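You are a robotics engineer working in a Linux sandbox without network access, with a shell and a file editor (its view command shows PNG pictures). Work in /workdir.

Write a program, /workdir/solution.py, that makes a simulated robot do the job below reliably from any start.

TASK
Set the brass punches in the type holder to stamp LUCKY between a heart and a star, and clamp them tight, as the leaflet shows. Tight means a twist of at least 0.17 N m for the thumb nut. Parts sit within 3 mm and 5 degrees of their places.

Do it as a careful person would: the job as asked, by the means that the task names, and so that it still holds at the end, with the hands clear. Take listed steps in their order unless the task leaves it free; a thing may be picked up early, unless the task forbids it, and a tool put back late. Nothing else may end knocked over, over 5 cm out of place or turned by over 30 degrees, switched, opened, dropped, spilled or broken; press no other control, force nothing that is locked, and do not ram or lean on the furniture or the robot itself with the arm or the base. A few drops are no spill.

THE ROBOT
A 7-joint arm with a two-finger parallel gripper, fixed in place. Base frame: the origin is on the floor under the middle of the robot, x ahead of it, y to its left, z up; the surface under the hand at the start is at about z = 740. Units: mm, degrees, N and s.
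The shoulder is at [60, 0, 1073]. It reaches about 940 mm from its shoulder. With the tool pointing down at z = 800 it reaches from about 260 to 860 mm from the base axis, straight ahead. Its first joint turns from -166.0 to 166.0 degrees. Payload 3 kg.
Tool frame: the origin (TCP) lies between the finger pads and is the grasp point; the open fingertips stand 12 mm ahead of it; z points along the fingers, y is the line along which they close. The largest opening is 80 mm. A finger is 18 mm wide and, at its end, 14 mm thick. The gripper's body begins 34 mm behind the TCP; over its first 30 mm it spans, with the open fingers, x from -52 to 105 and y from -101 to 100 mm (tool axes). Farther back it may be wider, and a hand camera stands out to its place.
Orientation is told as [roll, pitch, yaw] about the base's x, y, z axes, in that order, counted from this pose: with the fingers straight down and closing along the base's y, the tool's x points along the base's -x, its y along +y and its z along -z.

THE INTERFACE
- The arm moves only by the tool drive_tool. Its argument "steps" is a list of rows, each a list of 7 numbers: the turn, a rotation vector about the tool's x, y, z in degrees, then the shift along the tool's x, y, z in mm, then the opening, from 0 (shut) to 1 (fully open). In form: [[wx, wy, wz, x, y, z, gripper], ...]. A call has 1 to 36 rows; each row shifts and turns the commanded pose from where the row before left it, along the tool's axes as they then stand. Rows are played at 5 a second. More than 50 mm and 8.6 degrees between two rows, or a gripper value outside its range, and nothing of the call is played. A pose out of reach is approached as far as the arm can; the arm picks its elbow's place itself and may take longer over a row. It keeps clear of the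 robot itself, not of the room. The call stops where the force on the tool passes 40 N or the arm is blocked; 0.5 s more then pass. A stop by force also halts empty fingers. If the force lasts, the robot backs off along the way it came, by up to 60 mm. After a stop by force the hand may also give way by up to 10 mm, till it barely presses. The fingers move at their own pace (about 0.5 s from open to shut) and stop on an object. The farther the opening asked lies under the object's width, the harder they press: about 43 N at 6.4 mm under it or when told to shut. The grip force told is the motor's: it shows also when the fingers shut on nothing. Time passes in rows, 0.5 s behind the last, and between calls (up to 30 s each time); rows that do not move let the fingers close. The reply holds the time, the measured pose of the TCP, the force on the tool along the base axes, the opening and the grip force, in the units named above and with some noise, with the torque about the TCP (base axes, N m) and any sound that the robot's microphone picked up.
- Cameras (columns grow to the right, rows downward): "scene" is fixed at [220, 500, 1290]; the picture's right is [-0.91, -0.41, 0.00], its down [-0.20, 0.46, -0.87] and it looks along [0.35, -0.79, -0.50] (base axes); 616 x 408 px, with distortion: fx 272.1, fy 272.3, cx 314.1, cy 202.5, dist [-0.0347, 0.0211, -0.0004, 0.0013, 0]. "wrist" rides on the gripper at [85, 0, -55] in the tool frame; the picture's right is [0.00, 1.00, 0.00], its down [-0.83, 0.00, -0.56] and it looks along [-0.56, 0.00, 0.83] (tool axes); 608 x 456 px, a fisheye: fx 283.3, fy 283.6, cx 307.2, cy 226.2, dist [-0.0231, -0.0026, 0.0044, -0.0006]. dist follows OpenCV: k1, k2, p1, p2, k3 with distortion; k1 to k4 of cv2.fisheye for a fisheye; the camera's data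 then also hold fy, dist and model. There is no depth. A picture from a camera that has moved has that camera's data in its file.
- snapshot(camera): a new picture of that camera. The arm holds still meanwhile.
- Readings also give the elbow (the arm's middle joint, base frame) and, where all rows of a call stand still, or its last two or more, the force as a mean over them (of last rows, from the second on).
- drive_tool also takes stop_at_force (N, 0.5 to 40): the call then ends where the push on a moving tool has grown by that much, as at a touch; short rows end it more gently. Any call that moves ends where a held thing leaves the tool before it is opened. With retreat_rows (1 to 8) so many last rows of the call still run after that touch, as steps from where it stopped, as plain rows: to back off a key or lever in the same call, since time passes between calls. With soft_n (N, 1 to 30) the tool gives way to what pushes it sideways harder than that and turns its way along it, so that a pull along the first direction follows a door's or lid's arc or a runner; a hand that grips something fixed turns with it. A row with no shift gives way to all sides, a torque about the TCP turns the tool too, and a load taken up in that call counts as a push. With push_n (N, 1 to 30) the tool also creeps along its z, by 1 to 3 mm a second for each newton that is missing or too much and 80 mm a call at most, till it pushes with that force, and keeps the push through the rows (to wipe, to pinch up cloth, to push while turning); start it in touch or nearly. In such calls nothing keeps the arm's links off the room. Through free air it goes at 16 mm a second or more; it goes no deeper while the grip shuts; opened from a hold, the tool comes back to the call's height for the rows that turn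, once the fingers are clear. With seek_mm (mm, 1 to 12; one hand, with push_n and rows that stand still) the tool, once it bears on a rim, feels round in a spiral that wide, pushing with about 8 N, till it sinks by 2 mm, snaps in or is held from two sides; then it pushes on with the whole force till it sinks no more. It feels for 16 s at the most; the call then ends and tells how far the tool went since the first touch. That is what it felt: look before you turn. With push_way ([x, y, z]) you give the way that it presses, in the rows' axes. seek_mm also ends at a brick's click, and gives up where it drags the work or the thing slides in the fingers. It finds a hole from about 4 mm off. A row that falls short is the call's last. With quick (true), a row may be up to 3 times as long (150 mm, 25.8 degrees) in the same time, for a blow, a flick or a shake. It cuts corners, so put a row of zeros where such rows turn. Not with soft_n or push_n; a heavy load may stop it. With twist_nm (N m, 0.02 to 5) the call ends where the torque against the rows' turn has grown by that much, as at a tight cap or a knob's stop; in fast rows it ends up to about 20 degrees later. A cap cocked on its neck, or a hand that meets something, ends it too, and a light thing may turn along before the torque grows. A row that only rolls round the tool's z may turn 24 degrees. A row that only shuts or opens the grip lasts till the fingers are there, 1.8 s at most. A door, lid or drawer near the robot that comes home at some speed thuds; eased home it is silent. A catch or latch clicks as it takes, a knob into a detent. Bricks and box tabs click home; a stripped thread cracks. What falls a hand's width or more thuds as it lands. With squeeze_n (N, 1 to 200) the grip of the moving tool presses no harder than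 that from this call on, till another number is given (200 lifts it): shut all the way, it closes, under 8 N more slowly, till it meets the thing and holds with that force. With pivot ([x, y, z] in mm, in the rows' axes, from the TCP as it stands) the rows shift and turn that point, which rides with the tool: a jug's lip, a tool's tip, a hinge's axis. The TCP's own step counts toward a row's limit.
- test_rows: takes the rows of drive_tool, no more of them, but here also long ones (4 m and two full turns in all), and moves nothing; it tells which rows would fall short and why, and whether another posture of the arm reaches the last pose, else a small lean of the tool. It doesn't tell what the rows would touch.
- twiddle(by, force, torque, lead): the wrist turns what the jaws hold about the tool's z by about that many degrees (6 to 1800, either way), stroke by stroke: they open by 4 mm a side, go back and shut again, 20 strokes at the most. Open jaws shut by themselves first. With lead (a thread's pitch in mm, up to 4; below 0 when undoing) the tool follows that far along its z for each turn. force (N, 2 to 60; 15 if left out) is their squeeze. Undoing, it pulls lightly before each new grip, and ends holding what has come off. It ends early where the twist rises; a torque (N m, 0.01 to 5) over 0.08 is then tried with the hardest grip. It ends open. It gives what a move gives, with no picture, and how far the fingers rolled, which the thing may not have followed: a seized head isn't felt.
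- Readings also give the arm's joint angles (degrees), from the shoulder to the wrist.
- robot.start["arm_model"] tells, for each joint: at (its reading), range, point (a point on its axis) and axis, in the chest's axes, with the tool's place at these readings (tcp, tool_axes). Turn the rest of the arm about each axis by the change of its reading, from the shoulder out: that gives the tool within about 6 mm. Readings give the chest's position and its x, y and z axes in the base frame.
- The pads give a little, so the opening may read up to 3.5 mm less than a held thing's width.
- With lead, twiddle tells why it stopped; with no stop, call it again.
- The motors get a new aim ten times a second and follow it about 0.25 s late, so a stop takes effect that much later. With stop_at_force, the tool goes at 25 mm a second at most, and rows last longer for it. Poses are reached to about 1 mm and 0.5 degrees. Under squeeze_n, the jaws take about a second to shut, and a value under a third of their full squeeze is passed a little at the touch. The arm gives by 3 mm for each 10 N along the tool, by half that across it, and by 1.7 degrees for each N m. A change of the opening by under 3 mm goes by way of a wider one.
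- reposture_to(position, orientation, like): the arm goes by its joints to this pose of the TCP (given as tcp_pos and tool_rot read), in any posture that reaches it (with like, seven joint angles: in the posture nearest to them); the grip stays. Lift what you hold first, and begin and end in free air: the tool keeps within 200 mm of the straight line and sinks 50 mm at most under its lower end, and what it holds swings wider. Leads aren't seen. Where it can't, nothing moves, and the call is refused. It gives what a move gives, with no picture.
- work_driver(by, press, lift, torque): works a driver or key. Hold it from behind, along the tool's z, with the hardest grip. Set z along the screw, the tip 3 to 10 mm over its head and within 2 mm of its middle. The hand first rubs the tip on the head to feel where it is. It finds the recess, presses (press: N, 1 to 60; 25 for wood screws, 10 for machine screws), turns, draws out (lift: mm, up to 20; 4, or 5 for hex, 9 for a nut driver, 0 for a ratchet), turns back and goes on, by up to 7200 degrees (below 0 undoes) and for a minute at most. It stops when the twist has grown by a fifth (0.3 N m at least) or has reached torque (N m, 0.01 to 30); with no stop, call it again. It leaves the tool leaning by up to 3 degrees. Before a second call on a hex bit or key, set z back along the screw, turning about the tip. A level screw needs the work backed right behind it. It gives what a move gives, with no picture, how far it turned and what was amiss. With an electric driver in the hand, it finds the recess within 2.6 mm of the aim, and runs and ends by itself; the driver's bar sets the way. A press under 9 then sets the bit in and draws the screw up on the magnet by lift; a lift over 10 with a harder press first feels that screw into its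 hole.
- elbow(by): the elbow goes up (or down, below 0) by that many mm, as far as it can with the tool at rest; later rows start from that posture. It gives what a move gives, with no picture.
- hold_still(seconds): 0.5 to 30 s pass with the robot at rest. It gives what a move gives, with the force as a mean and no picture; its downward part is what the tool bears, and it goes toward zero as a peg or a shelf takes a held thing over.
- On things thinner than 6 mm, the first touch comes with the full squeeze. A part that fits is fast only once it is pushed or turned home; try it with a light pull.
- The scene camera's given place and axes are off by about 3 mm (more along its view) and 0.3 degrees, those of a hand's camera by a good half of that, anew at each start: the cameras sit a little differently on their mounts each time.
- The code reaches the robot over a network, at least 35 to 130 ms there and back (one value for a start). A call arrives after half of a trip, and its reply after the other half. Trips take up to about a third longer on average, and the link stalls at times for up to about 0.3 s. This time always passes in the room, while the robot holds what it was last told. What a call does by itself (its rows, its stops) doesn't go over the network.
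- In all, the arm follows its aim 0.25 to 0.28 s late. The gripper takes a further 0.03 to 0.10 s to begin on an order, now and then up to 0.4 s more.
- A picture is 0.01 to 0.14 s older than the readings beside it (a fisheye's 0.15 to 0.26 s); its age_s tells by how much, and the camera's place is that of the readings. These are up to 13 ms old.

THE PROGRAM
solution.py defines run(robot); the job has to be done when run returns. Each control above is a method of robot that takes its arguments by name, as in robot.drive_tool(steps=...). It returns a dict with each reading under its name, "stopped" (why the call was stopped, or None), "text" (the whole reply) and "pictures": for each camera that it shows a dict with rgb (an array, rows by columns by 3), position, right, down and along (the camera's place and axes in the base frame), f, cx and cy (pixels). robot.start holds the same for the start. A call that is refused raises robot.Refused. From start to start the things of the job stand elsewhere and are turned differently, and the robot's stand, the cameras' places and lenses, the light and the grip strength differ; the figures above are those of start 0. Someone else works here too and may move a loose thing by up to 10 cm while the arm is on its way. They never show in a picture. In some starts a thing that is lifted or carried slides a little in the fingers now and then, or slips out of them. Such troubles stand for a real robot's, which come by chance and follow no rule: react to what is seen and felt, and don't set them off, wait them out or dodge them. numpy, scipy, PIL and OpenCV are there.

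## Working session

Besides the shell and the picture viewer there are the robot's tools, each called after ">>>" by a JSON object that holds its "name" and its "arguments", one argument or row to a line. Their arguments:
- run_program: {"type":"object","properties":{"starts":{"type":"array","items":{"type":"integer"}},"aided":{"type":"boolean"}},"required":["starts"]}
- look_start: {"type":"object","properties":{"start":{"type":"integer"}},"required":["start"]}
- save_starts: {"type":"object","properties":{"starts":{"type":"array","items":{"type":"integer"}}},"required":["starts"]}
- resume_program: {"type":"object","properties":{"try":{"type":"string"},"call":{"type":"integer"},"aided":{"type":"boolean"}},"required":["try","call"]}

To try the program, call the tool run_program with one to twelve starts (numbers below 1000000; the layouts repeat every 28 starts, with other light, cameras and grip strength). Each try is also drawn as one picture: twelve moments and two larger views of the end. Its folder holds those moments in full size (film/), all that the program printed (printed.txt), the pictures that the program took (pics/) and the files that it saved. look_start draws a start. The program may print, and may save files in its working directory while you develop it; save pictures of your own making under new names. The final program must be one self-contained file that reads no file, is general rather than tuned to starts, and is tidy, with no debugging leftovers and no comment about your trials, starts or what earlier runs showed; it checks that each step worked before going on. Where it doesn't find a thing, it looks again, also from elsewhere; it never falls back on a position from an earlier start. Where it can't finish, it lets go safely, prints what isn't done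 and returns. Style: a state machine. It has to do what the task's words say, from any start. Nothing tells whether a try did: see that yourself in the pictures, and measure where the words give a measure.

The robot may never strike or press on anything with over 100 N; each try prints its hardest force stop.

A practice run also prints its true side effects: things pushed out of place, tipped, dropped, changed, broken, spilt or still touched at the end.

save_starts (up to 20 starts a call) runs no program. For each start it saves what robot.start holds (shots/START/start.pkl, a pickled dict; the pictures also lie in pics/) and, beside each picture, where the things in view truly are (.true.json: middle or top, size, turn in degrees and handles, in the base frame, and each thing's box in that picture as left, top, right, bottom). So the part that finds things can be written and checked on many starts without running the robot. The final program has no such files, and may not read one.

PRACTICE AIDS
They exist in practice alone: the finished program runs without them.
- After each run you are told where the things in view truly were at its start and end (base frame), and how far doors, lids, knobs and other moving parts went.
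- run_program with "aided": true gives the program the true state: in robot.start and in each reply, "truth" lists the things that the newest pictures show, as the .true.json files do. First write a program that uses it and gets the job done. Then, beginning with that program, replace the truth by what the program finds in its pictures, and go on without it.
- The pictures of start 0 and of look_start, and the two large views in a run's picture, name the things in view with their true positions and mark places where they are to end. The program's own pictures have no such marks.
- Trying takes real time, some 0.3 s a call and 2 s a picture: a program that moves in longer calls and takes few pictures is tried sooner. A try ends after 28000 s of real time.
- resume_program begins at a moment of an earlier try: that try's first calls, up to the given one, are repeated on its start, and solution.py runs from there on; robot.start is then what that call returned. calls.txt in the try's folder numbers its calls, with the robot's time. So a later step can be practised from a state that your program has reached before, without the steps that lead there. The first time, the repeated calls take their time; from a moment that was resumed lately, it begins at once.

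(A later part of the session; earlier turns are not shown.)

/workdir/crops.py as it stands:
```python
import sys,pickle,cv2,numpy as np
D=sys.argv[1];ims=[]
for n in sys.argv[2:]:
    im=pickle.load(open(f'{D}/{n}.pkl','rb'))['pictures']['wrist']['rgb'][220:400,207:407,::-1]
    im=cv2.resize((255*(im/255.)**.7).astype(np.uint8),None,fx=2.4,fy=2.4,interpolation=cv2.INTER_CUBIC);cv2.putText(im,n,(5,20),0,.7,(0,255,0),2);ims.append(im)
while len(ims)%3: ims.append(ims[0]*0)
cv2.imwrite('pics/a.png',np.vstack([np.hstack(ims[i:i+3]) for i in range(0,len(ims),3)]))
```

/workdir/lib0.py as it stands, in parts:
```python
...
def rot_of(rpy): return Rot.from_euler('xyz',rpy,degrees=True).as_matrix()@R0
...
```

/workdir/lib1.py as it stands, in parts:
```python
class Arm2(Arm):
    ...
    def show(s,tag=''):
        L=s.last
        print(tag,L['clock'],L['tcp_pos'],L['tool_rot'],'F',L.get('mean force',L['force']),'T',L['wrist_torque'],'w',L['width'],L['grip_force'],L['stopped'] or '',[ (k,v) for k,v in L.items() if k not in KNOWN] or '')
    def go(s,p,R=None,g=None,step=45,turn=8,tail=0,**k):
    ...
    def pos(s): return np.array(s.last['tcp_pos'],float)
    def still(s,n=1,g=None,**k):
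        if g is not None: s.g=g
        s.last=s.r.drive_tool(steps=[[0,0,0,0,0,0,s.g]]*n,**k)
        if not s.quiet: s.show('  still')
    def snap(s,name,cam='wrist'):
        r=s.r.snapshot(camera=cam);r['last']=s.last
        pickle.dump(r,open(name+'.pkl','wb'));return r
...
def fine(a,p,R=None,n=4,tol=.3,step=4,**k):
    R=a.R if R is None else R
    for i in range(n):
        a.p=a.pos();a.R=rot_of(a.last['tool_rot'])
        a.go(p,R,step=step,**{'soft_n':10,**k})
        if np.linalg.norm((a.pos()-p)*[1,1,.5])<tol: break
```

View /workdir/pics/a.png

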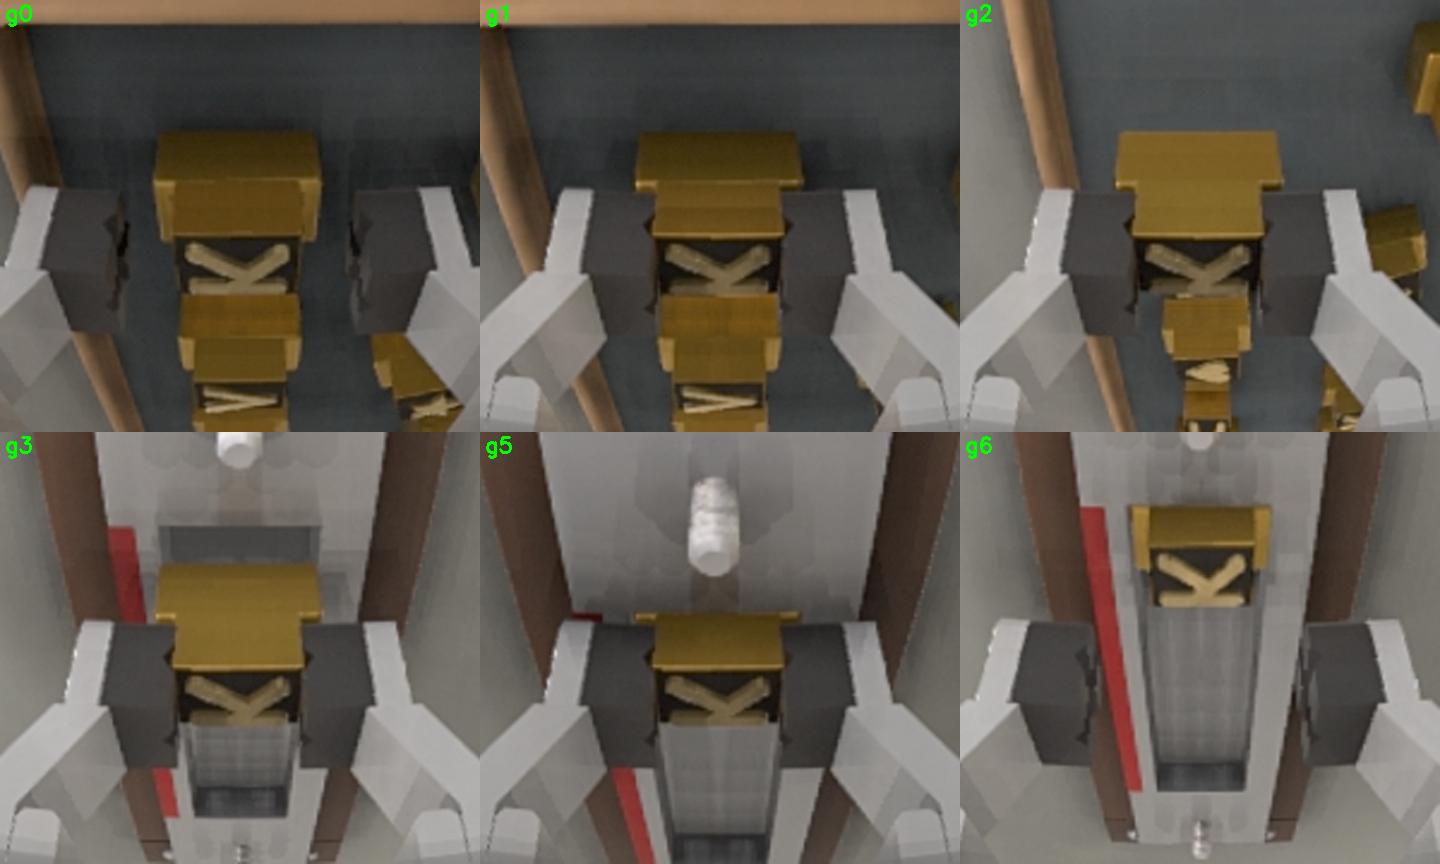

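```bash
cd /workdir; sed -i "s/L\['stopped'\] or '',\[ (k,v) for k,v in L.items() if k not in KNOWN\]/(L['stopped'] or '')[:70],[ (k,v) for k,v in L.items() if k not in KNOWN and not k.startswith('stopped in')]/" lib1.py
cat lib0.py lib1.py > solution.py; cat >> solution.py <<'E'
def run(robot):
    a=Arm2(robot)
    R=rot_of([0,0,-84]);p=np.array([725.6,-161.5,761.5])
    a.go(p+[0,0,60],R,g=.65)
    fine(a,p+[0,0,15],n=1);fine(a,p,n=1);a.snap('g0')
    a.still(4,g=0,squeeze_n=40)
    a.go(p+[0,0,45],step=10);a.snap('g1')
    R=rot_of([0,0,-89.95]);q=np.array([569.6,40.5,772])
    a.go(q+[0,0,35],R)
    fine(a,q+[0,0,14],n=1);a.snap('g2')
    a.p=a.pos();a.go(q-[0,0,2],step=2,soft_n=2,stop_at_force=6);a.snap('g3')
    a.still(3,g=.55)
    a.p=a.pos();a.go(a.p+[0,0,30],step=10);r=a.snap('g4')
    for i,(p,q) in enumerate((([513.6,222.5,759],[569.6,120.5,792]),([524.6,-219.5,759],[569.6,-39.5,792]))):
        p=np.array(p);q=np.array(q)
        R=rot_of([0,0,0])
        a.go(p+[0,0,60],R,g=.55)
        fine(a,p+[0,0,15],n=1);fine(a,p,n=1)
        a.still(4,g=0,squeeze_n=30)
        a.go(p+[0,0,55],step=10);a.snap(f'n{i}0')
        a.go(q+[0,0,25],R)
        fine(a,q+[0,0,6],n=1);a.snap(f'n{i}1')
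        a.p=a.pos();a.go(q-[0,0,8],step=1.5,soft_n=2,stop_at_force=4)
        a.still(3,push_n=5,soft_n=2);a.snap(f'n{i}2')
        for k in range(12 if i==0 else 3):
            a.last=robot.twiddle(by=360 if i==0 else 1800,force=20,torque=.3,lead=1);a.show('tw')
            if k==0: print(a.last['text'])
            if k==0: a.snap(f'n{i}3')
            if a.last['stopped']: break
        a.p=a.pos();a.R=rot_of(a.last['tool_rot']);a.g=.5
        a.go(a.p+[0,0,30],step=10);r=a.snap(f'n{i}4')
E
```

```text
(no output)
```

>>> {"name": "run_program", "arguments": {
  "starts": [0],
  "aided": true
}}

```text
start 0: the program ran to its end; ended at 458 s after 56 calls; force stops 0; side effects: none; picture: runs/009_start0/film.png
truly, at the start (base frame, mm): star punch middle [751.0, 158.0, 756.0], turned -75.0 degrees; letter y punch middle [760.0, 66.0, 756.0], turned 92.0 degrees; letter k punch middle [707.0, 220.0, 756.0], turned -91.0 degrees; letter c punch middle [759.0, 15.0, 756.0], turned 179.0 degrees; letter u punch middle [704.0, 67.0, 756.0], turned -1.0 degrees; letter l punch middle [763.0, 219.0, 756.0], turned 89.0 degrees; heart punch middle [705.0, 118.0, 756.0], turned -87.0 degrees; keeper plate middle [726.0, -162.0, 754.0], turned -84.0 degrees; thumb nut middle [514.0, 222.0, 747.0], turned -24.0 degrees; thumb nut middle [525.0, -220.0, 747.0], turned 124.0 degrees; type holder middle [570.0, 40.0, 756.0], turned -90.0 degrees; keeper rest middle [726.0, -162.0, 746.0], turned -84.0 degrees
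truly, at the end (base frame, mm): star punch middle [751.0, 158.0, 756.0], turned -75.0 degrees; letter y punch middle [760.0, 66.0, 756.0], turned 92.0 degrees; letter k punch middle [707.0, 220.0, 756.0], turned -91.0 degrees; letter c punch middle [759.0, 15.0, 756.0], turned 179.0 degrees; letter u punch middle [704.0, 67.0, 756.0], turned -1.0 degrees; letter l punch middle [763.0, 219.0, 756.0], turned 89.0 degrees; heart punch middle [705.0, 118.0, 756.0], turned -87.0 degrees; keeper plate middle [569.0, 40.0, 762.0], turned -90.0 degrees; thumb nut middle [570.0, 120.0, 772.0], turned -78.0 degrees; thumb nut middle [570.0, -40.0, 772.0], turned 75.0 degrees; type holder middle [570.0, 40.0, 756.0], turned -90.0 degrees; letter j punch middle [703.0, 16.0, 756.0], turned -96.0 degrees; keeper rest middle [726.0, -162.0, 746.0], turned -84.0 degrees; type tray middle [733.0, 118.0, 745.0], turned -91.0 degrees; letter t punch middle [761.0, 117.0, 756.0], turned -1.0 degrees; letter v punch middle [706.0, 169.0, 756.0], turned 89.0 degrees
F [-0.09, 0.06, 0.12] T [0.02, 0.02, 0.01] w 36.1 0.1 the twist at the wrist rose to the torque asked for [('fingers rolled', 184.0), ('strokes', 5)]
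go [570.2 119.4 815.7] 270.3 [570.6, 119.8, 814.3] [0.3, -1.3, 52.7] F [0.2, 0.4, -0.8] T [-0.01, -0.02, 0.03] w 40.5 0.0  
go [ 524.6 -219.5  819. ] 272.6 [527.1, -217.0, 818.8] [0.3, -0.1, -0.4] F [0.1, -0.8, 0.4] T [0.01, 0.02, -0.03] w 44.3 0.0  
go [ 524.6 -219.5  774. ] 275.6 [524.7, -219.3, 774.3] [0.1, 0.0, 0.3] F [0.8, -0.7, 0.2] T [-0.01, -0.01, 0.01] w 44.3 0.0  
go [ 524.6 -219.5  759. ] 277.0 [524.1, -220.0, 759.0] [-0.2, -0.2, -0.1] F [-0.3, -1.2, 0.3] T [0.03, -0.01, -0.01] w 44.3 0.1  
  still 279.2 [524.1, -220.0, 758.8] [-0.3, -0.2, -0.2] F [-0.03, -0.01, -0.06] T [-0.02, -0.05, 0.03] w 23.2 25.3  
go [ 524.6 -219.5  814. ] 281.1 [524.9, -222.4, 813.7] [-0.1, 0.3, -0.2] F [-0.5, 0.5, -0.8] T [0.0, 0.03, -0.03] w 23.2 25.1  
go [569.6 -39.5 817. ] 282.8 [569.5, -38.9, 813.9] [-0.4, 0.1, 0.2] F [0.0, -0.1, 0.5] T [-0.01, 0.03, 0.05] w 23.2 25.4  
go [569.6 -39.5 798. ] 284.2 [569.2, -40.0, 798.5] [0.3, -0.1, 0.2] F [-0.9, 0.6, -0.7] T [0.0, 0.04, 0.01] w 23.2 25.7  
go [569.6 -39.5 784. ] 286.5 [569.1, -39.4, 789.5] [0.2, -0.2, -0.4] F [-0.1, -0.5, -0.4] T [-0.08, -0.04, -0.04] w 23.2 25.2 stopped in row 8: the force on the tool changed by as much as was aske 
  still 287.7 [569.1, -39.4, 789.5] [0.3, -0.2, -0.4] F [-1.98, -0.03, 4.29] T [-0.03, 0.01, 0.0] w 23.2 25.4  
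tw 350.8 [568.7, -40.8, 786.0] [0.7, 0.7, -150.9] F [-0.36, -0.13, 0.37] T [-0.03, 0.01, -0.01] w 36.6 0.0  [('fingers rolled', 1050.0), ('strokes', 7)]
clock: 350.8
tcp_pos: [568.7, -40.8, 786.0]
tool_rot: [0.7, 0.7, -150.9]
force: [0.2, 0.7, -0.2]
mean force: [-0.36, -0.13, 0.37]
wrist_torque: [-0.03, 0.01, -0.01]
width: 36.6
grip_force: 0.0
joint angles: [32.1, 30.8, -31.9, 132.3, 38.9, 25.0, 118.9]
elbow: [271.5, 82.1, 1308.9]
chest position: [-0.2, 0.1, 1072.9]
chest axes: [[1.0, 0.0, 0.0], [0.0, 1.0, 0.0], [0.0, 0.0, 1.0]]
fingers rolled: 1050.0
strokes: 7
tw 410.4 [568.9, -40.6, 783.3] [0.8, 0.8, -151.6] F [0.24, 0.17, 0.07] T [-0.01, 0.0, 0.02] w 35.8 0.1  [('fingers rolled', 900.0), ('strokes', 6)]
tw 456.8 [570.1, -41.0, 782.9] [0.1, -0.8, -60.3] F [0.12, -0.08, 0.1] T [-0.02, -0.06, 0.0] w 36.6 0.1 the twist at the wrist rose to the torque asked for [('fingers rolled', 448.0), ('strokes', 5)]
go [570.1 -41.  812.9] 458.0 [568.9, -40.3, 813.1] [0.1, -0.8, -60.2] F [0.3, 0.0, -0.5] T [-0.03, -0.03, -0.03] w 40.5 0.2
```

```bash
cd /workdir; D=$(ls -d runs/* | tail -1); head -45 $D/printed.txt | cut -c1-420; python3 crops.py $D g1 g2 g3 n01 n02 n04
```

```text
go [ 725.6 -161.5  821.5] 2.8 [728.0, -161.4, 820.0] [-0.3, -0.1, -84.1] F [0.2, -0.5, 0.0] T [0.01, 0.02, 0.03] w 51.9 0.0  
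go [ 725.6 -161.5  776.5] 5.6 [725.4, -161.3, 776.0] [0.3, 0.1, -83.9] F [0.5, -0.5, 0.0] T [-0.02, -0.01, -0.03] w 51.9 0.1  
go [ 725.6 -161.5  761.5] 7.0 [725.3, -162.0, 761.2] [-0.1, -0.1, -83.9] F [-0.9, 1.1, -0.2] T [0.02, -0.02, 0.03] w 51.9 0.0  
  still 8.8 [725.3, -161.9, 761.3] [-0.1, -0.1, -83.9] F [-0.19, -0.07, 0.01] T [-0.01, -0.01, 0.02] w 32.1 42.4  
go [ 725.6 -161.5  806.5] 10.4 [723.4, -162.1, 807.3] [-0.1, -0.1, -83.9] F [-0.2, -0.5, -0.6] T [-0.02, -0.03, -0.01] w 32.1 43.2  
go [569.6  40.5 807. ] 12.6 [569.6, 38.3, 805.9] [-0.1, 0.1, -90.1] F [-0.7, -0.2, -0.1] T [-0.01, 0.02, 0.02] w 32.1 42.9  
go [569.6  40.5 786. ] 14.4 [570.0, 39.9, 785.7] [-0.1, 0.1, -90.1] F [0.4, 0.1, -0.7] T [-0.04, 0.0, -0.02] w 32.1 43.8  
go [569.6  40.5 770. ] 17.0 [570.0, 40.5, 771.9] [0.0, 0.0, -90.2] F [1.0, 0.2, -0.1] T [0.0, -0.04, -0.05] w 32.1 43.2 stopped in row 8: the force on the tool changed by as much as was aske 
  still 18.5 [570.0, 40.6, 772.0] [0.0, 0.0, -90.2] F [-0.11, -0.07, 0.37] T [-0.01, 0.01, 0.01] w 43.7 0.1  
go [570.   40.6 802. ] 19.7 [570.3, 40.4, 801.8] [0.0, 0.0, -90.2] F [-0.5, 0.2, -0.6] T [-0.01, 0.02, -0.01] w 43.7 0.1  
go [513.6 222.5 819. ] 22.9 [514.8, 221.1, 818.5] [0.0, 0.1, 0.0] F [-0.1, 0.0, -0.5] T [0.03, -0.01, -0.02] w 43.7 0.1  
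go [513.6 222.5 774. ] 25.9 [514.8, 222.2, 773.7] [0.1, 0.1, -0.2] F [0.0, -0.4, -0.1] T [0.03, -0.01, 0.0] w 43.7 0.1  
go [513.6 222.5 759. ] 27.3 [513.2, 222.6, 759.3] [0.1, 0.1, -0.2] F [-0.2, -0.4, 0.0] T [0.01, 0.02, 0.02] w 43.7 0.0  
  still 29.6 [512.9, 222.4, 759.1] [-0.3, -0.1, -0.1] F [0.05, -0.07, 0.03] T [-0.03, -0.01, 0.02] w 23.1 26.9  
go [513.6 222.5 814. ] 31.4 [512.0, 222.2, 814.2] [-0.4, -0.1, -0.1] F [0.0, 1.1, -0.2] T [-0.01, 0.02, 0.03] w 23.1 27.6  
go [569.6 120.5 817. ] 32.7 [566.9, 121.5, 815.5] [-0.3, -0.1, -0.1] F [-0.5, 0.3, -0.8] T [-0.02, -0.01, 0.0] w 23.1 27.9  
go [569.6 120.5 798. ] 34.3 [569.8, 120.4, 797.8] [0.3, -0.3, -0.1] F [-0.3, -0.4, -0.5] T [0.02, -0.02, 0.04] w 23.1 27.0  
go [569.6 120.5 784. ] 36.4 [569.6, 120.3, 790.2] [0.2, -0.3, -0.1] F [-0.2, 0.2, -0.2] T [-0.03, -0.02, -0.02] w 23.0 26.2 stopped in row 8: the force on the tool changed by as much as was aske 
  still 37.7 [569.6, 120.3, 790.2] [0.3, -0.3, -0.1] F [-2.06, -0.52, 4.21] T [-0.01, 0.05, 0.02] w 23.0 26.9  
tw 65.7 [569.8, 119.4, 789.4] [0.2, 0.0, -0.6] F [0.11, 0.19, -0.02] T [0.02, -0.01, 0.05] w 36.8 0.0  [('fingers rolled', 360.0), ('strokes', 4)]
clock: 65.7
tcp_pos: [569.8, 119.4, 789.4]
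tool_rot: [0.2, 0.0, -0.6]
force: [-0.6, 0.1, -0.2]
mean force: [0.11, 0.19, -0.02]
wrist_torque: [0.02, -0.01, 0.05]
width: 36.8
grip_force: 0.0
joint angles: [17.1, 26.2, -3.4, 131.5, 4.4, 22.4, 10.5]
elbow: [264.7, 57.3, 1318.6]
chest position: [-0.2, 0.1, 1072.9]
chest axes: [[1.0, 0.0, 0.0], [0.0, 1.0, 0.0], [0.0, 0.0, 1.0]]
fingers rolled: 360.0
strokes: 4
tw 93.5 [569.3, 119.6, 788.5] [0.3, -0.3, -0.5] F [0.11, -0.02, -0.12] T [-0.01, -0.01, -0.02] w 35.6 0.1  [('fingers rolled', 360.0), ('strokes', 4)]
tw 121.4 [569.4, 119.5, 787.0] [0.4, -0.5, -0.8] F [-0.05, 0.07, -0.1] T [0.03, -0.04, -0.04] w 36.0 0.0  [('fingers rolled', 360.0), ('strokes', 4)]
tw 149.5 [569.3, 119.5, 786.1] [0.9, -0.6, -1.2] F [-0.03, 0.36, -0.24] T [0.0, 0.01, -0.04] w 36.0 0.0  [('fingers rolled', 360.0), ('strokes', 4)]
tw 177.0 [570.0, 119.4, 786.0] [1.1, -0.6, -1.7] F [-0.01, -0.07, -0.01] T [0.0, 0.07, -0.01] w 35.8 0.0  [('fingers rolled', 360.0), ('strokes', 4)]
tw 204.3 [570.3, 119.4, 785.7] [1.1, -0.4, -2.0] F [-0.08, 0.0, -0.14] T [-0.03, 0.01, -0.01] w 35.4 0.0  [('fingers rolled', 360.0), ('strokes', 4)]
tw 233.6 [570.5, 119.4, 786.0] [1.3, -0.4, -1.4] F [0.22, 0.05, -0.04] T [-0.03, -0.01, 0.01] w 35.5 0.1  [('fingers rolled', 360.0), ('strokes', 4)]
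tw 269.0 [570.2, 119.4, 785.7] [0.3, -1.3, 52.7] F [-0.09, 0.06, 0.12] T [0.02, 0.02, 0.01] w 36.1 0.1 the twist at the wrist rose to the torque asked for [('fingers rolled', 184.0), ('strokes', 5)]
go [570.2 119.4 815.7] 270.3 [570.6, 119.8, 814.3] [0.3, -1.3, 52.7] F [0.2, 0.4, -0.8] T [-0.01, -0.02, 0.03] w 40.5 0.0  
go [ 524.6 -219.5  819. ] 272.6 [527.1, -217.0, 818.8] [0.3, -0.1, -0.4] F [0.1, -0.8, 0.4] T [0.01, 0.02, -0.03] w 44.3 0.0  
go [ 524.6 -219.5  774. ] 275.6 [524.7, -219.3, 774.3] [0.1, 0.0, 0.3] F [0.8, -0.7, 0.2] T [-0.01, -0.01, 0.01] w 44.3 0.0  
go [ 524.6 -219.5  759. ] 277.0 [524.1, -220.0, 759.0] [-0.2, -0.2, -0.1] F [-0.3, -1.2, 0.3] T [0.03, -0.01, -0.01] w 44.3 0.1  
```

View /workdir/pics/a.png

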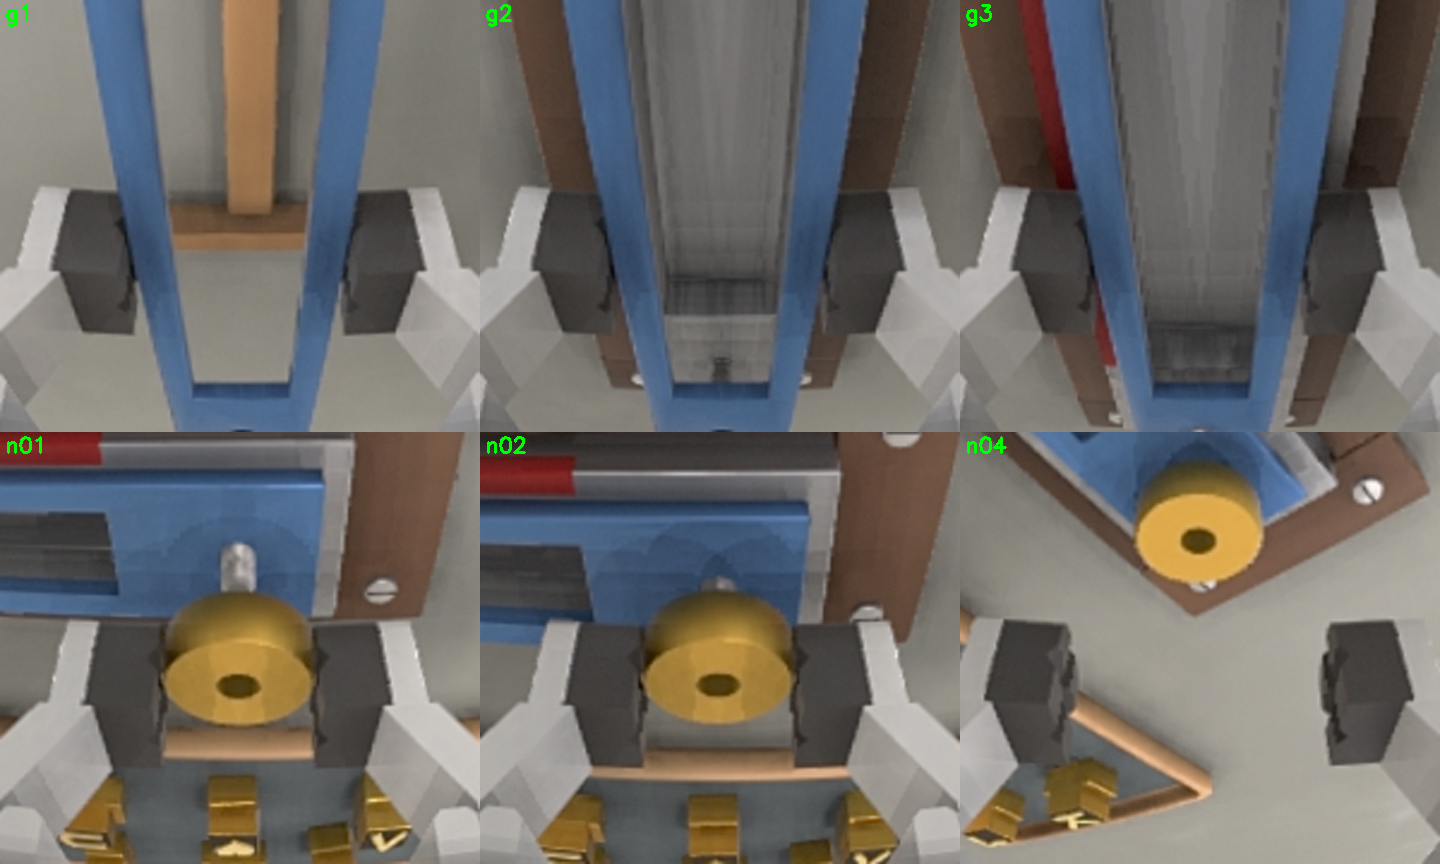

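```bash
cd /workdir; cat > survey2.py <<'E'
import json,numpy as np
HX={3:(410,467,-45),11:(570,40,-90),18:(445,431,-45)}
def rect(c,a,x0,x1,y0,y1):
    X,Y=np.meshgrid(np.linspace(x0,x1,19),np.linspace(y0,y1,19));a=np.radians(a)
    return np.stack([c[0]+X*np.cos(a)-Y*np.sin(a),c[1]+X*np.sin(a)+Y*np.cos(a)],-1).reshape(-1,2)
for s in range(28):
    T={}
    for c in ('scene','wrist'):
        for t in json.load(open(f'shots/{s}/pics/000_{c}.true.json'))['things']: T[(t['name'],tuple(t['centre']))]=t
    T=list(T.values());h=[(*t['centre'][:2],t['yaw']) for t in T if t['name']=='type holder'];h=h[0] if h else HX[s]
    a=np.radians(h[2]);R=np.array([[np.cos(a),np.sin(a)],[-np.sin(a),np.cos(a)]]);rel=lambda t:np.round(R@(np.array(t['centre'][:2])-h[:2])).astype(int)
    reach=lambda t:int(np.hypot(t['centre'][0]-60,t['centre'][1]))
    P=[t for t in T if 'punch' in t['name']];out=[]
    for t in P:
        n=t['name'].split()[-2]
        if n in 'jtv': continue
        F=np.vstack([rect(t['centre'],t['yaw'],-7,11,13.5,27.5),rect(t['centre'],t['yaw'],-7,11,-27.5,-13.5)])
        d=min(np.linalg.norm(F[:,None]-rect(u['centre'],u['yaw'],-8,8,-9.5,9.5)[None],axis=2).min() for u in P if u is not t)
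        if d<4 or reach(t)>790 or (rel(t)[1]>182 and abs(np.cos(np.radians(t['yaw']-h[2])))>.8): out.append(f"{n}:gap{d:.0f} r{reach(t)} y{rel(t)[1]}")
    k=[t for t in T if t['name']=='keeper plate'][0]
    print(s,'keeper',rel(k),int(k['yaw']-h[2]),reach(k),'nuts',*[rel(t) for t in T if t['name']=='thumb nut'],'|',', '.join(out))
E
python3 survey2.py
```

```text
0 keeper [202 156] 6 685 nuts [-182  -56] [260 -45] | y:gap20 r703 y190, l:gap19 r736 y193
1 keeper [154 165] -6 694 nuts [353  72] [174 -94] | 
2 keeper [173 200] 6 783 nuts [206 -18] [120  74] | l:gap37 r807 y165
3 keeper [216 145] 23 734 nuts [-98  52] [ 62 -78] | star:gap35 r801 y179, l:gap22 r818 y177
4 keeper [207 165] 4 746 nuts [ 51 -88] [192  -2] | star:gap3 r793 y165, l:gap20 r793 y150
5 keeper [255 137] 31 747 nuts [117 -66] [122  79] | 
6 keeper [165 141] 9 723 nuts [187   5] [94 76] | y:gap4 r746 y152, l:gap18 r799 y159
7 keeper [211 168] -7 745 nuts [205 -91] [92 95] | star:gap7 r833 y168, k:gap19 r796 y95, l:gap19 r845 y151
8 keeper [195 188] -6 768 nuts [329  13] [227  21] | star:gap2 r805 y190, l:gap8 r813 y184
9 keeper [228 170] 3 681 nuts [89 83] [191  -8] | star:gap35 r794 y195, l:gap19 r819 y195
10 keeper [226 192] 1 774 nuts [ 45 146] [217 124] | star:gap18 r798 y148, l:gap19 r817 y144
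11 keeper [209  81] 0 614 nuts [ 65 -79] [82 66] | 
12 keeper [269 140] -18 789 nuts [205 -20] [114 125] | star:gap18 r805 y148, y:gap21 r797 y161, c:gap15 r796 y167, l:gap12 r831 y160
13 keeper [233  46] -15 631 nuts [107  97] [257 129] | y:gap1 r755 y158, u:gap1 r720 y118, l:gap2 r797 y151
14 keeper [228 190] -9 781 nuts [233  -1] [181   6] | star:gap19 r798 y187, y:gap20 r778 y190, l:gap20 r813 y186
15 keeper [151 164] -19 674 nuts [ 87 -78] [237  62] | 
16 keeper [100 129] -10 709 nuts [192 -23] [238 -83] | c:gap4 r742 y158, l:gap18 r803 y164
17 keeper [259 105] 13 671 nuts [ 41 -85] [264 -54] | 
18 keeper [244 163] 1 769 nuts [110 192] [168 -24] | y:gap20 r762 y184
19 keeper [196 195] 3 707 nuts [196 -95] [279 -37] | star:gap17 r776 y191, y:gap20 r734 y187, l:gap19 r801 y194
20 keeper [184 167] 2 746 nuts [238  49] [170  -5] | l:gap11 r791 y156, heart:gap4 r707 y95
21 keeper [260 155] 3 753 nuts [183  25] [112 199] | l:gap19 r794 y172
22 keeper [179 198] 7 713 nuts [166  80] [220  25] | 
23 keeper [242 163] 1 689 nuts [120 106] [186  66] | 
24 keeper [218 162] -4 710 nuts [211  22] [211  86] | 
25 keeper [223 159] -3 693 nuts [126  79] [293  98] | 
26 keeper [213 166] 14 687 nuts [151  82] [201  79] | 
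27 keeper [248 144] 12 686 nuts [192 -36] [108 161] | star:gap26 r735 y192
```

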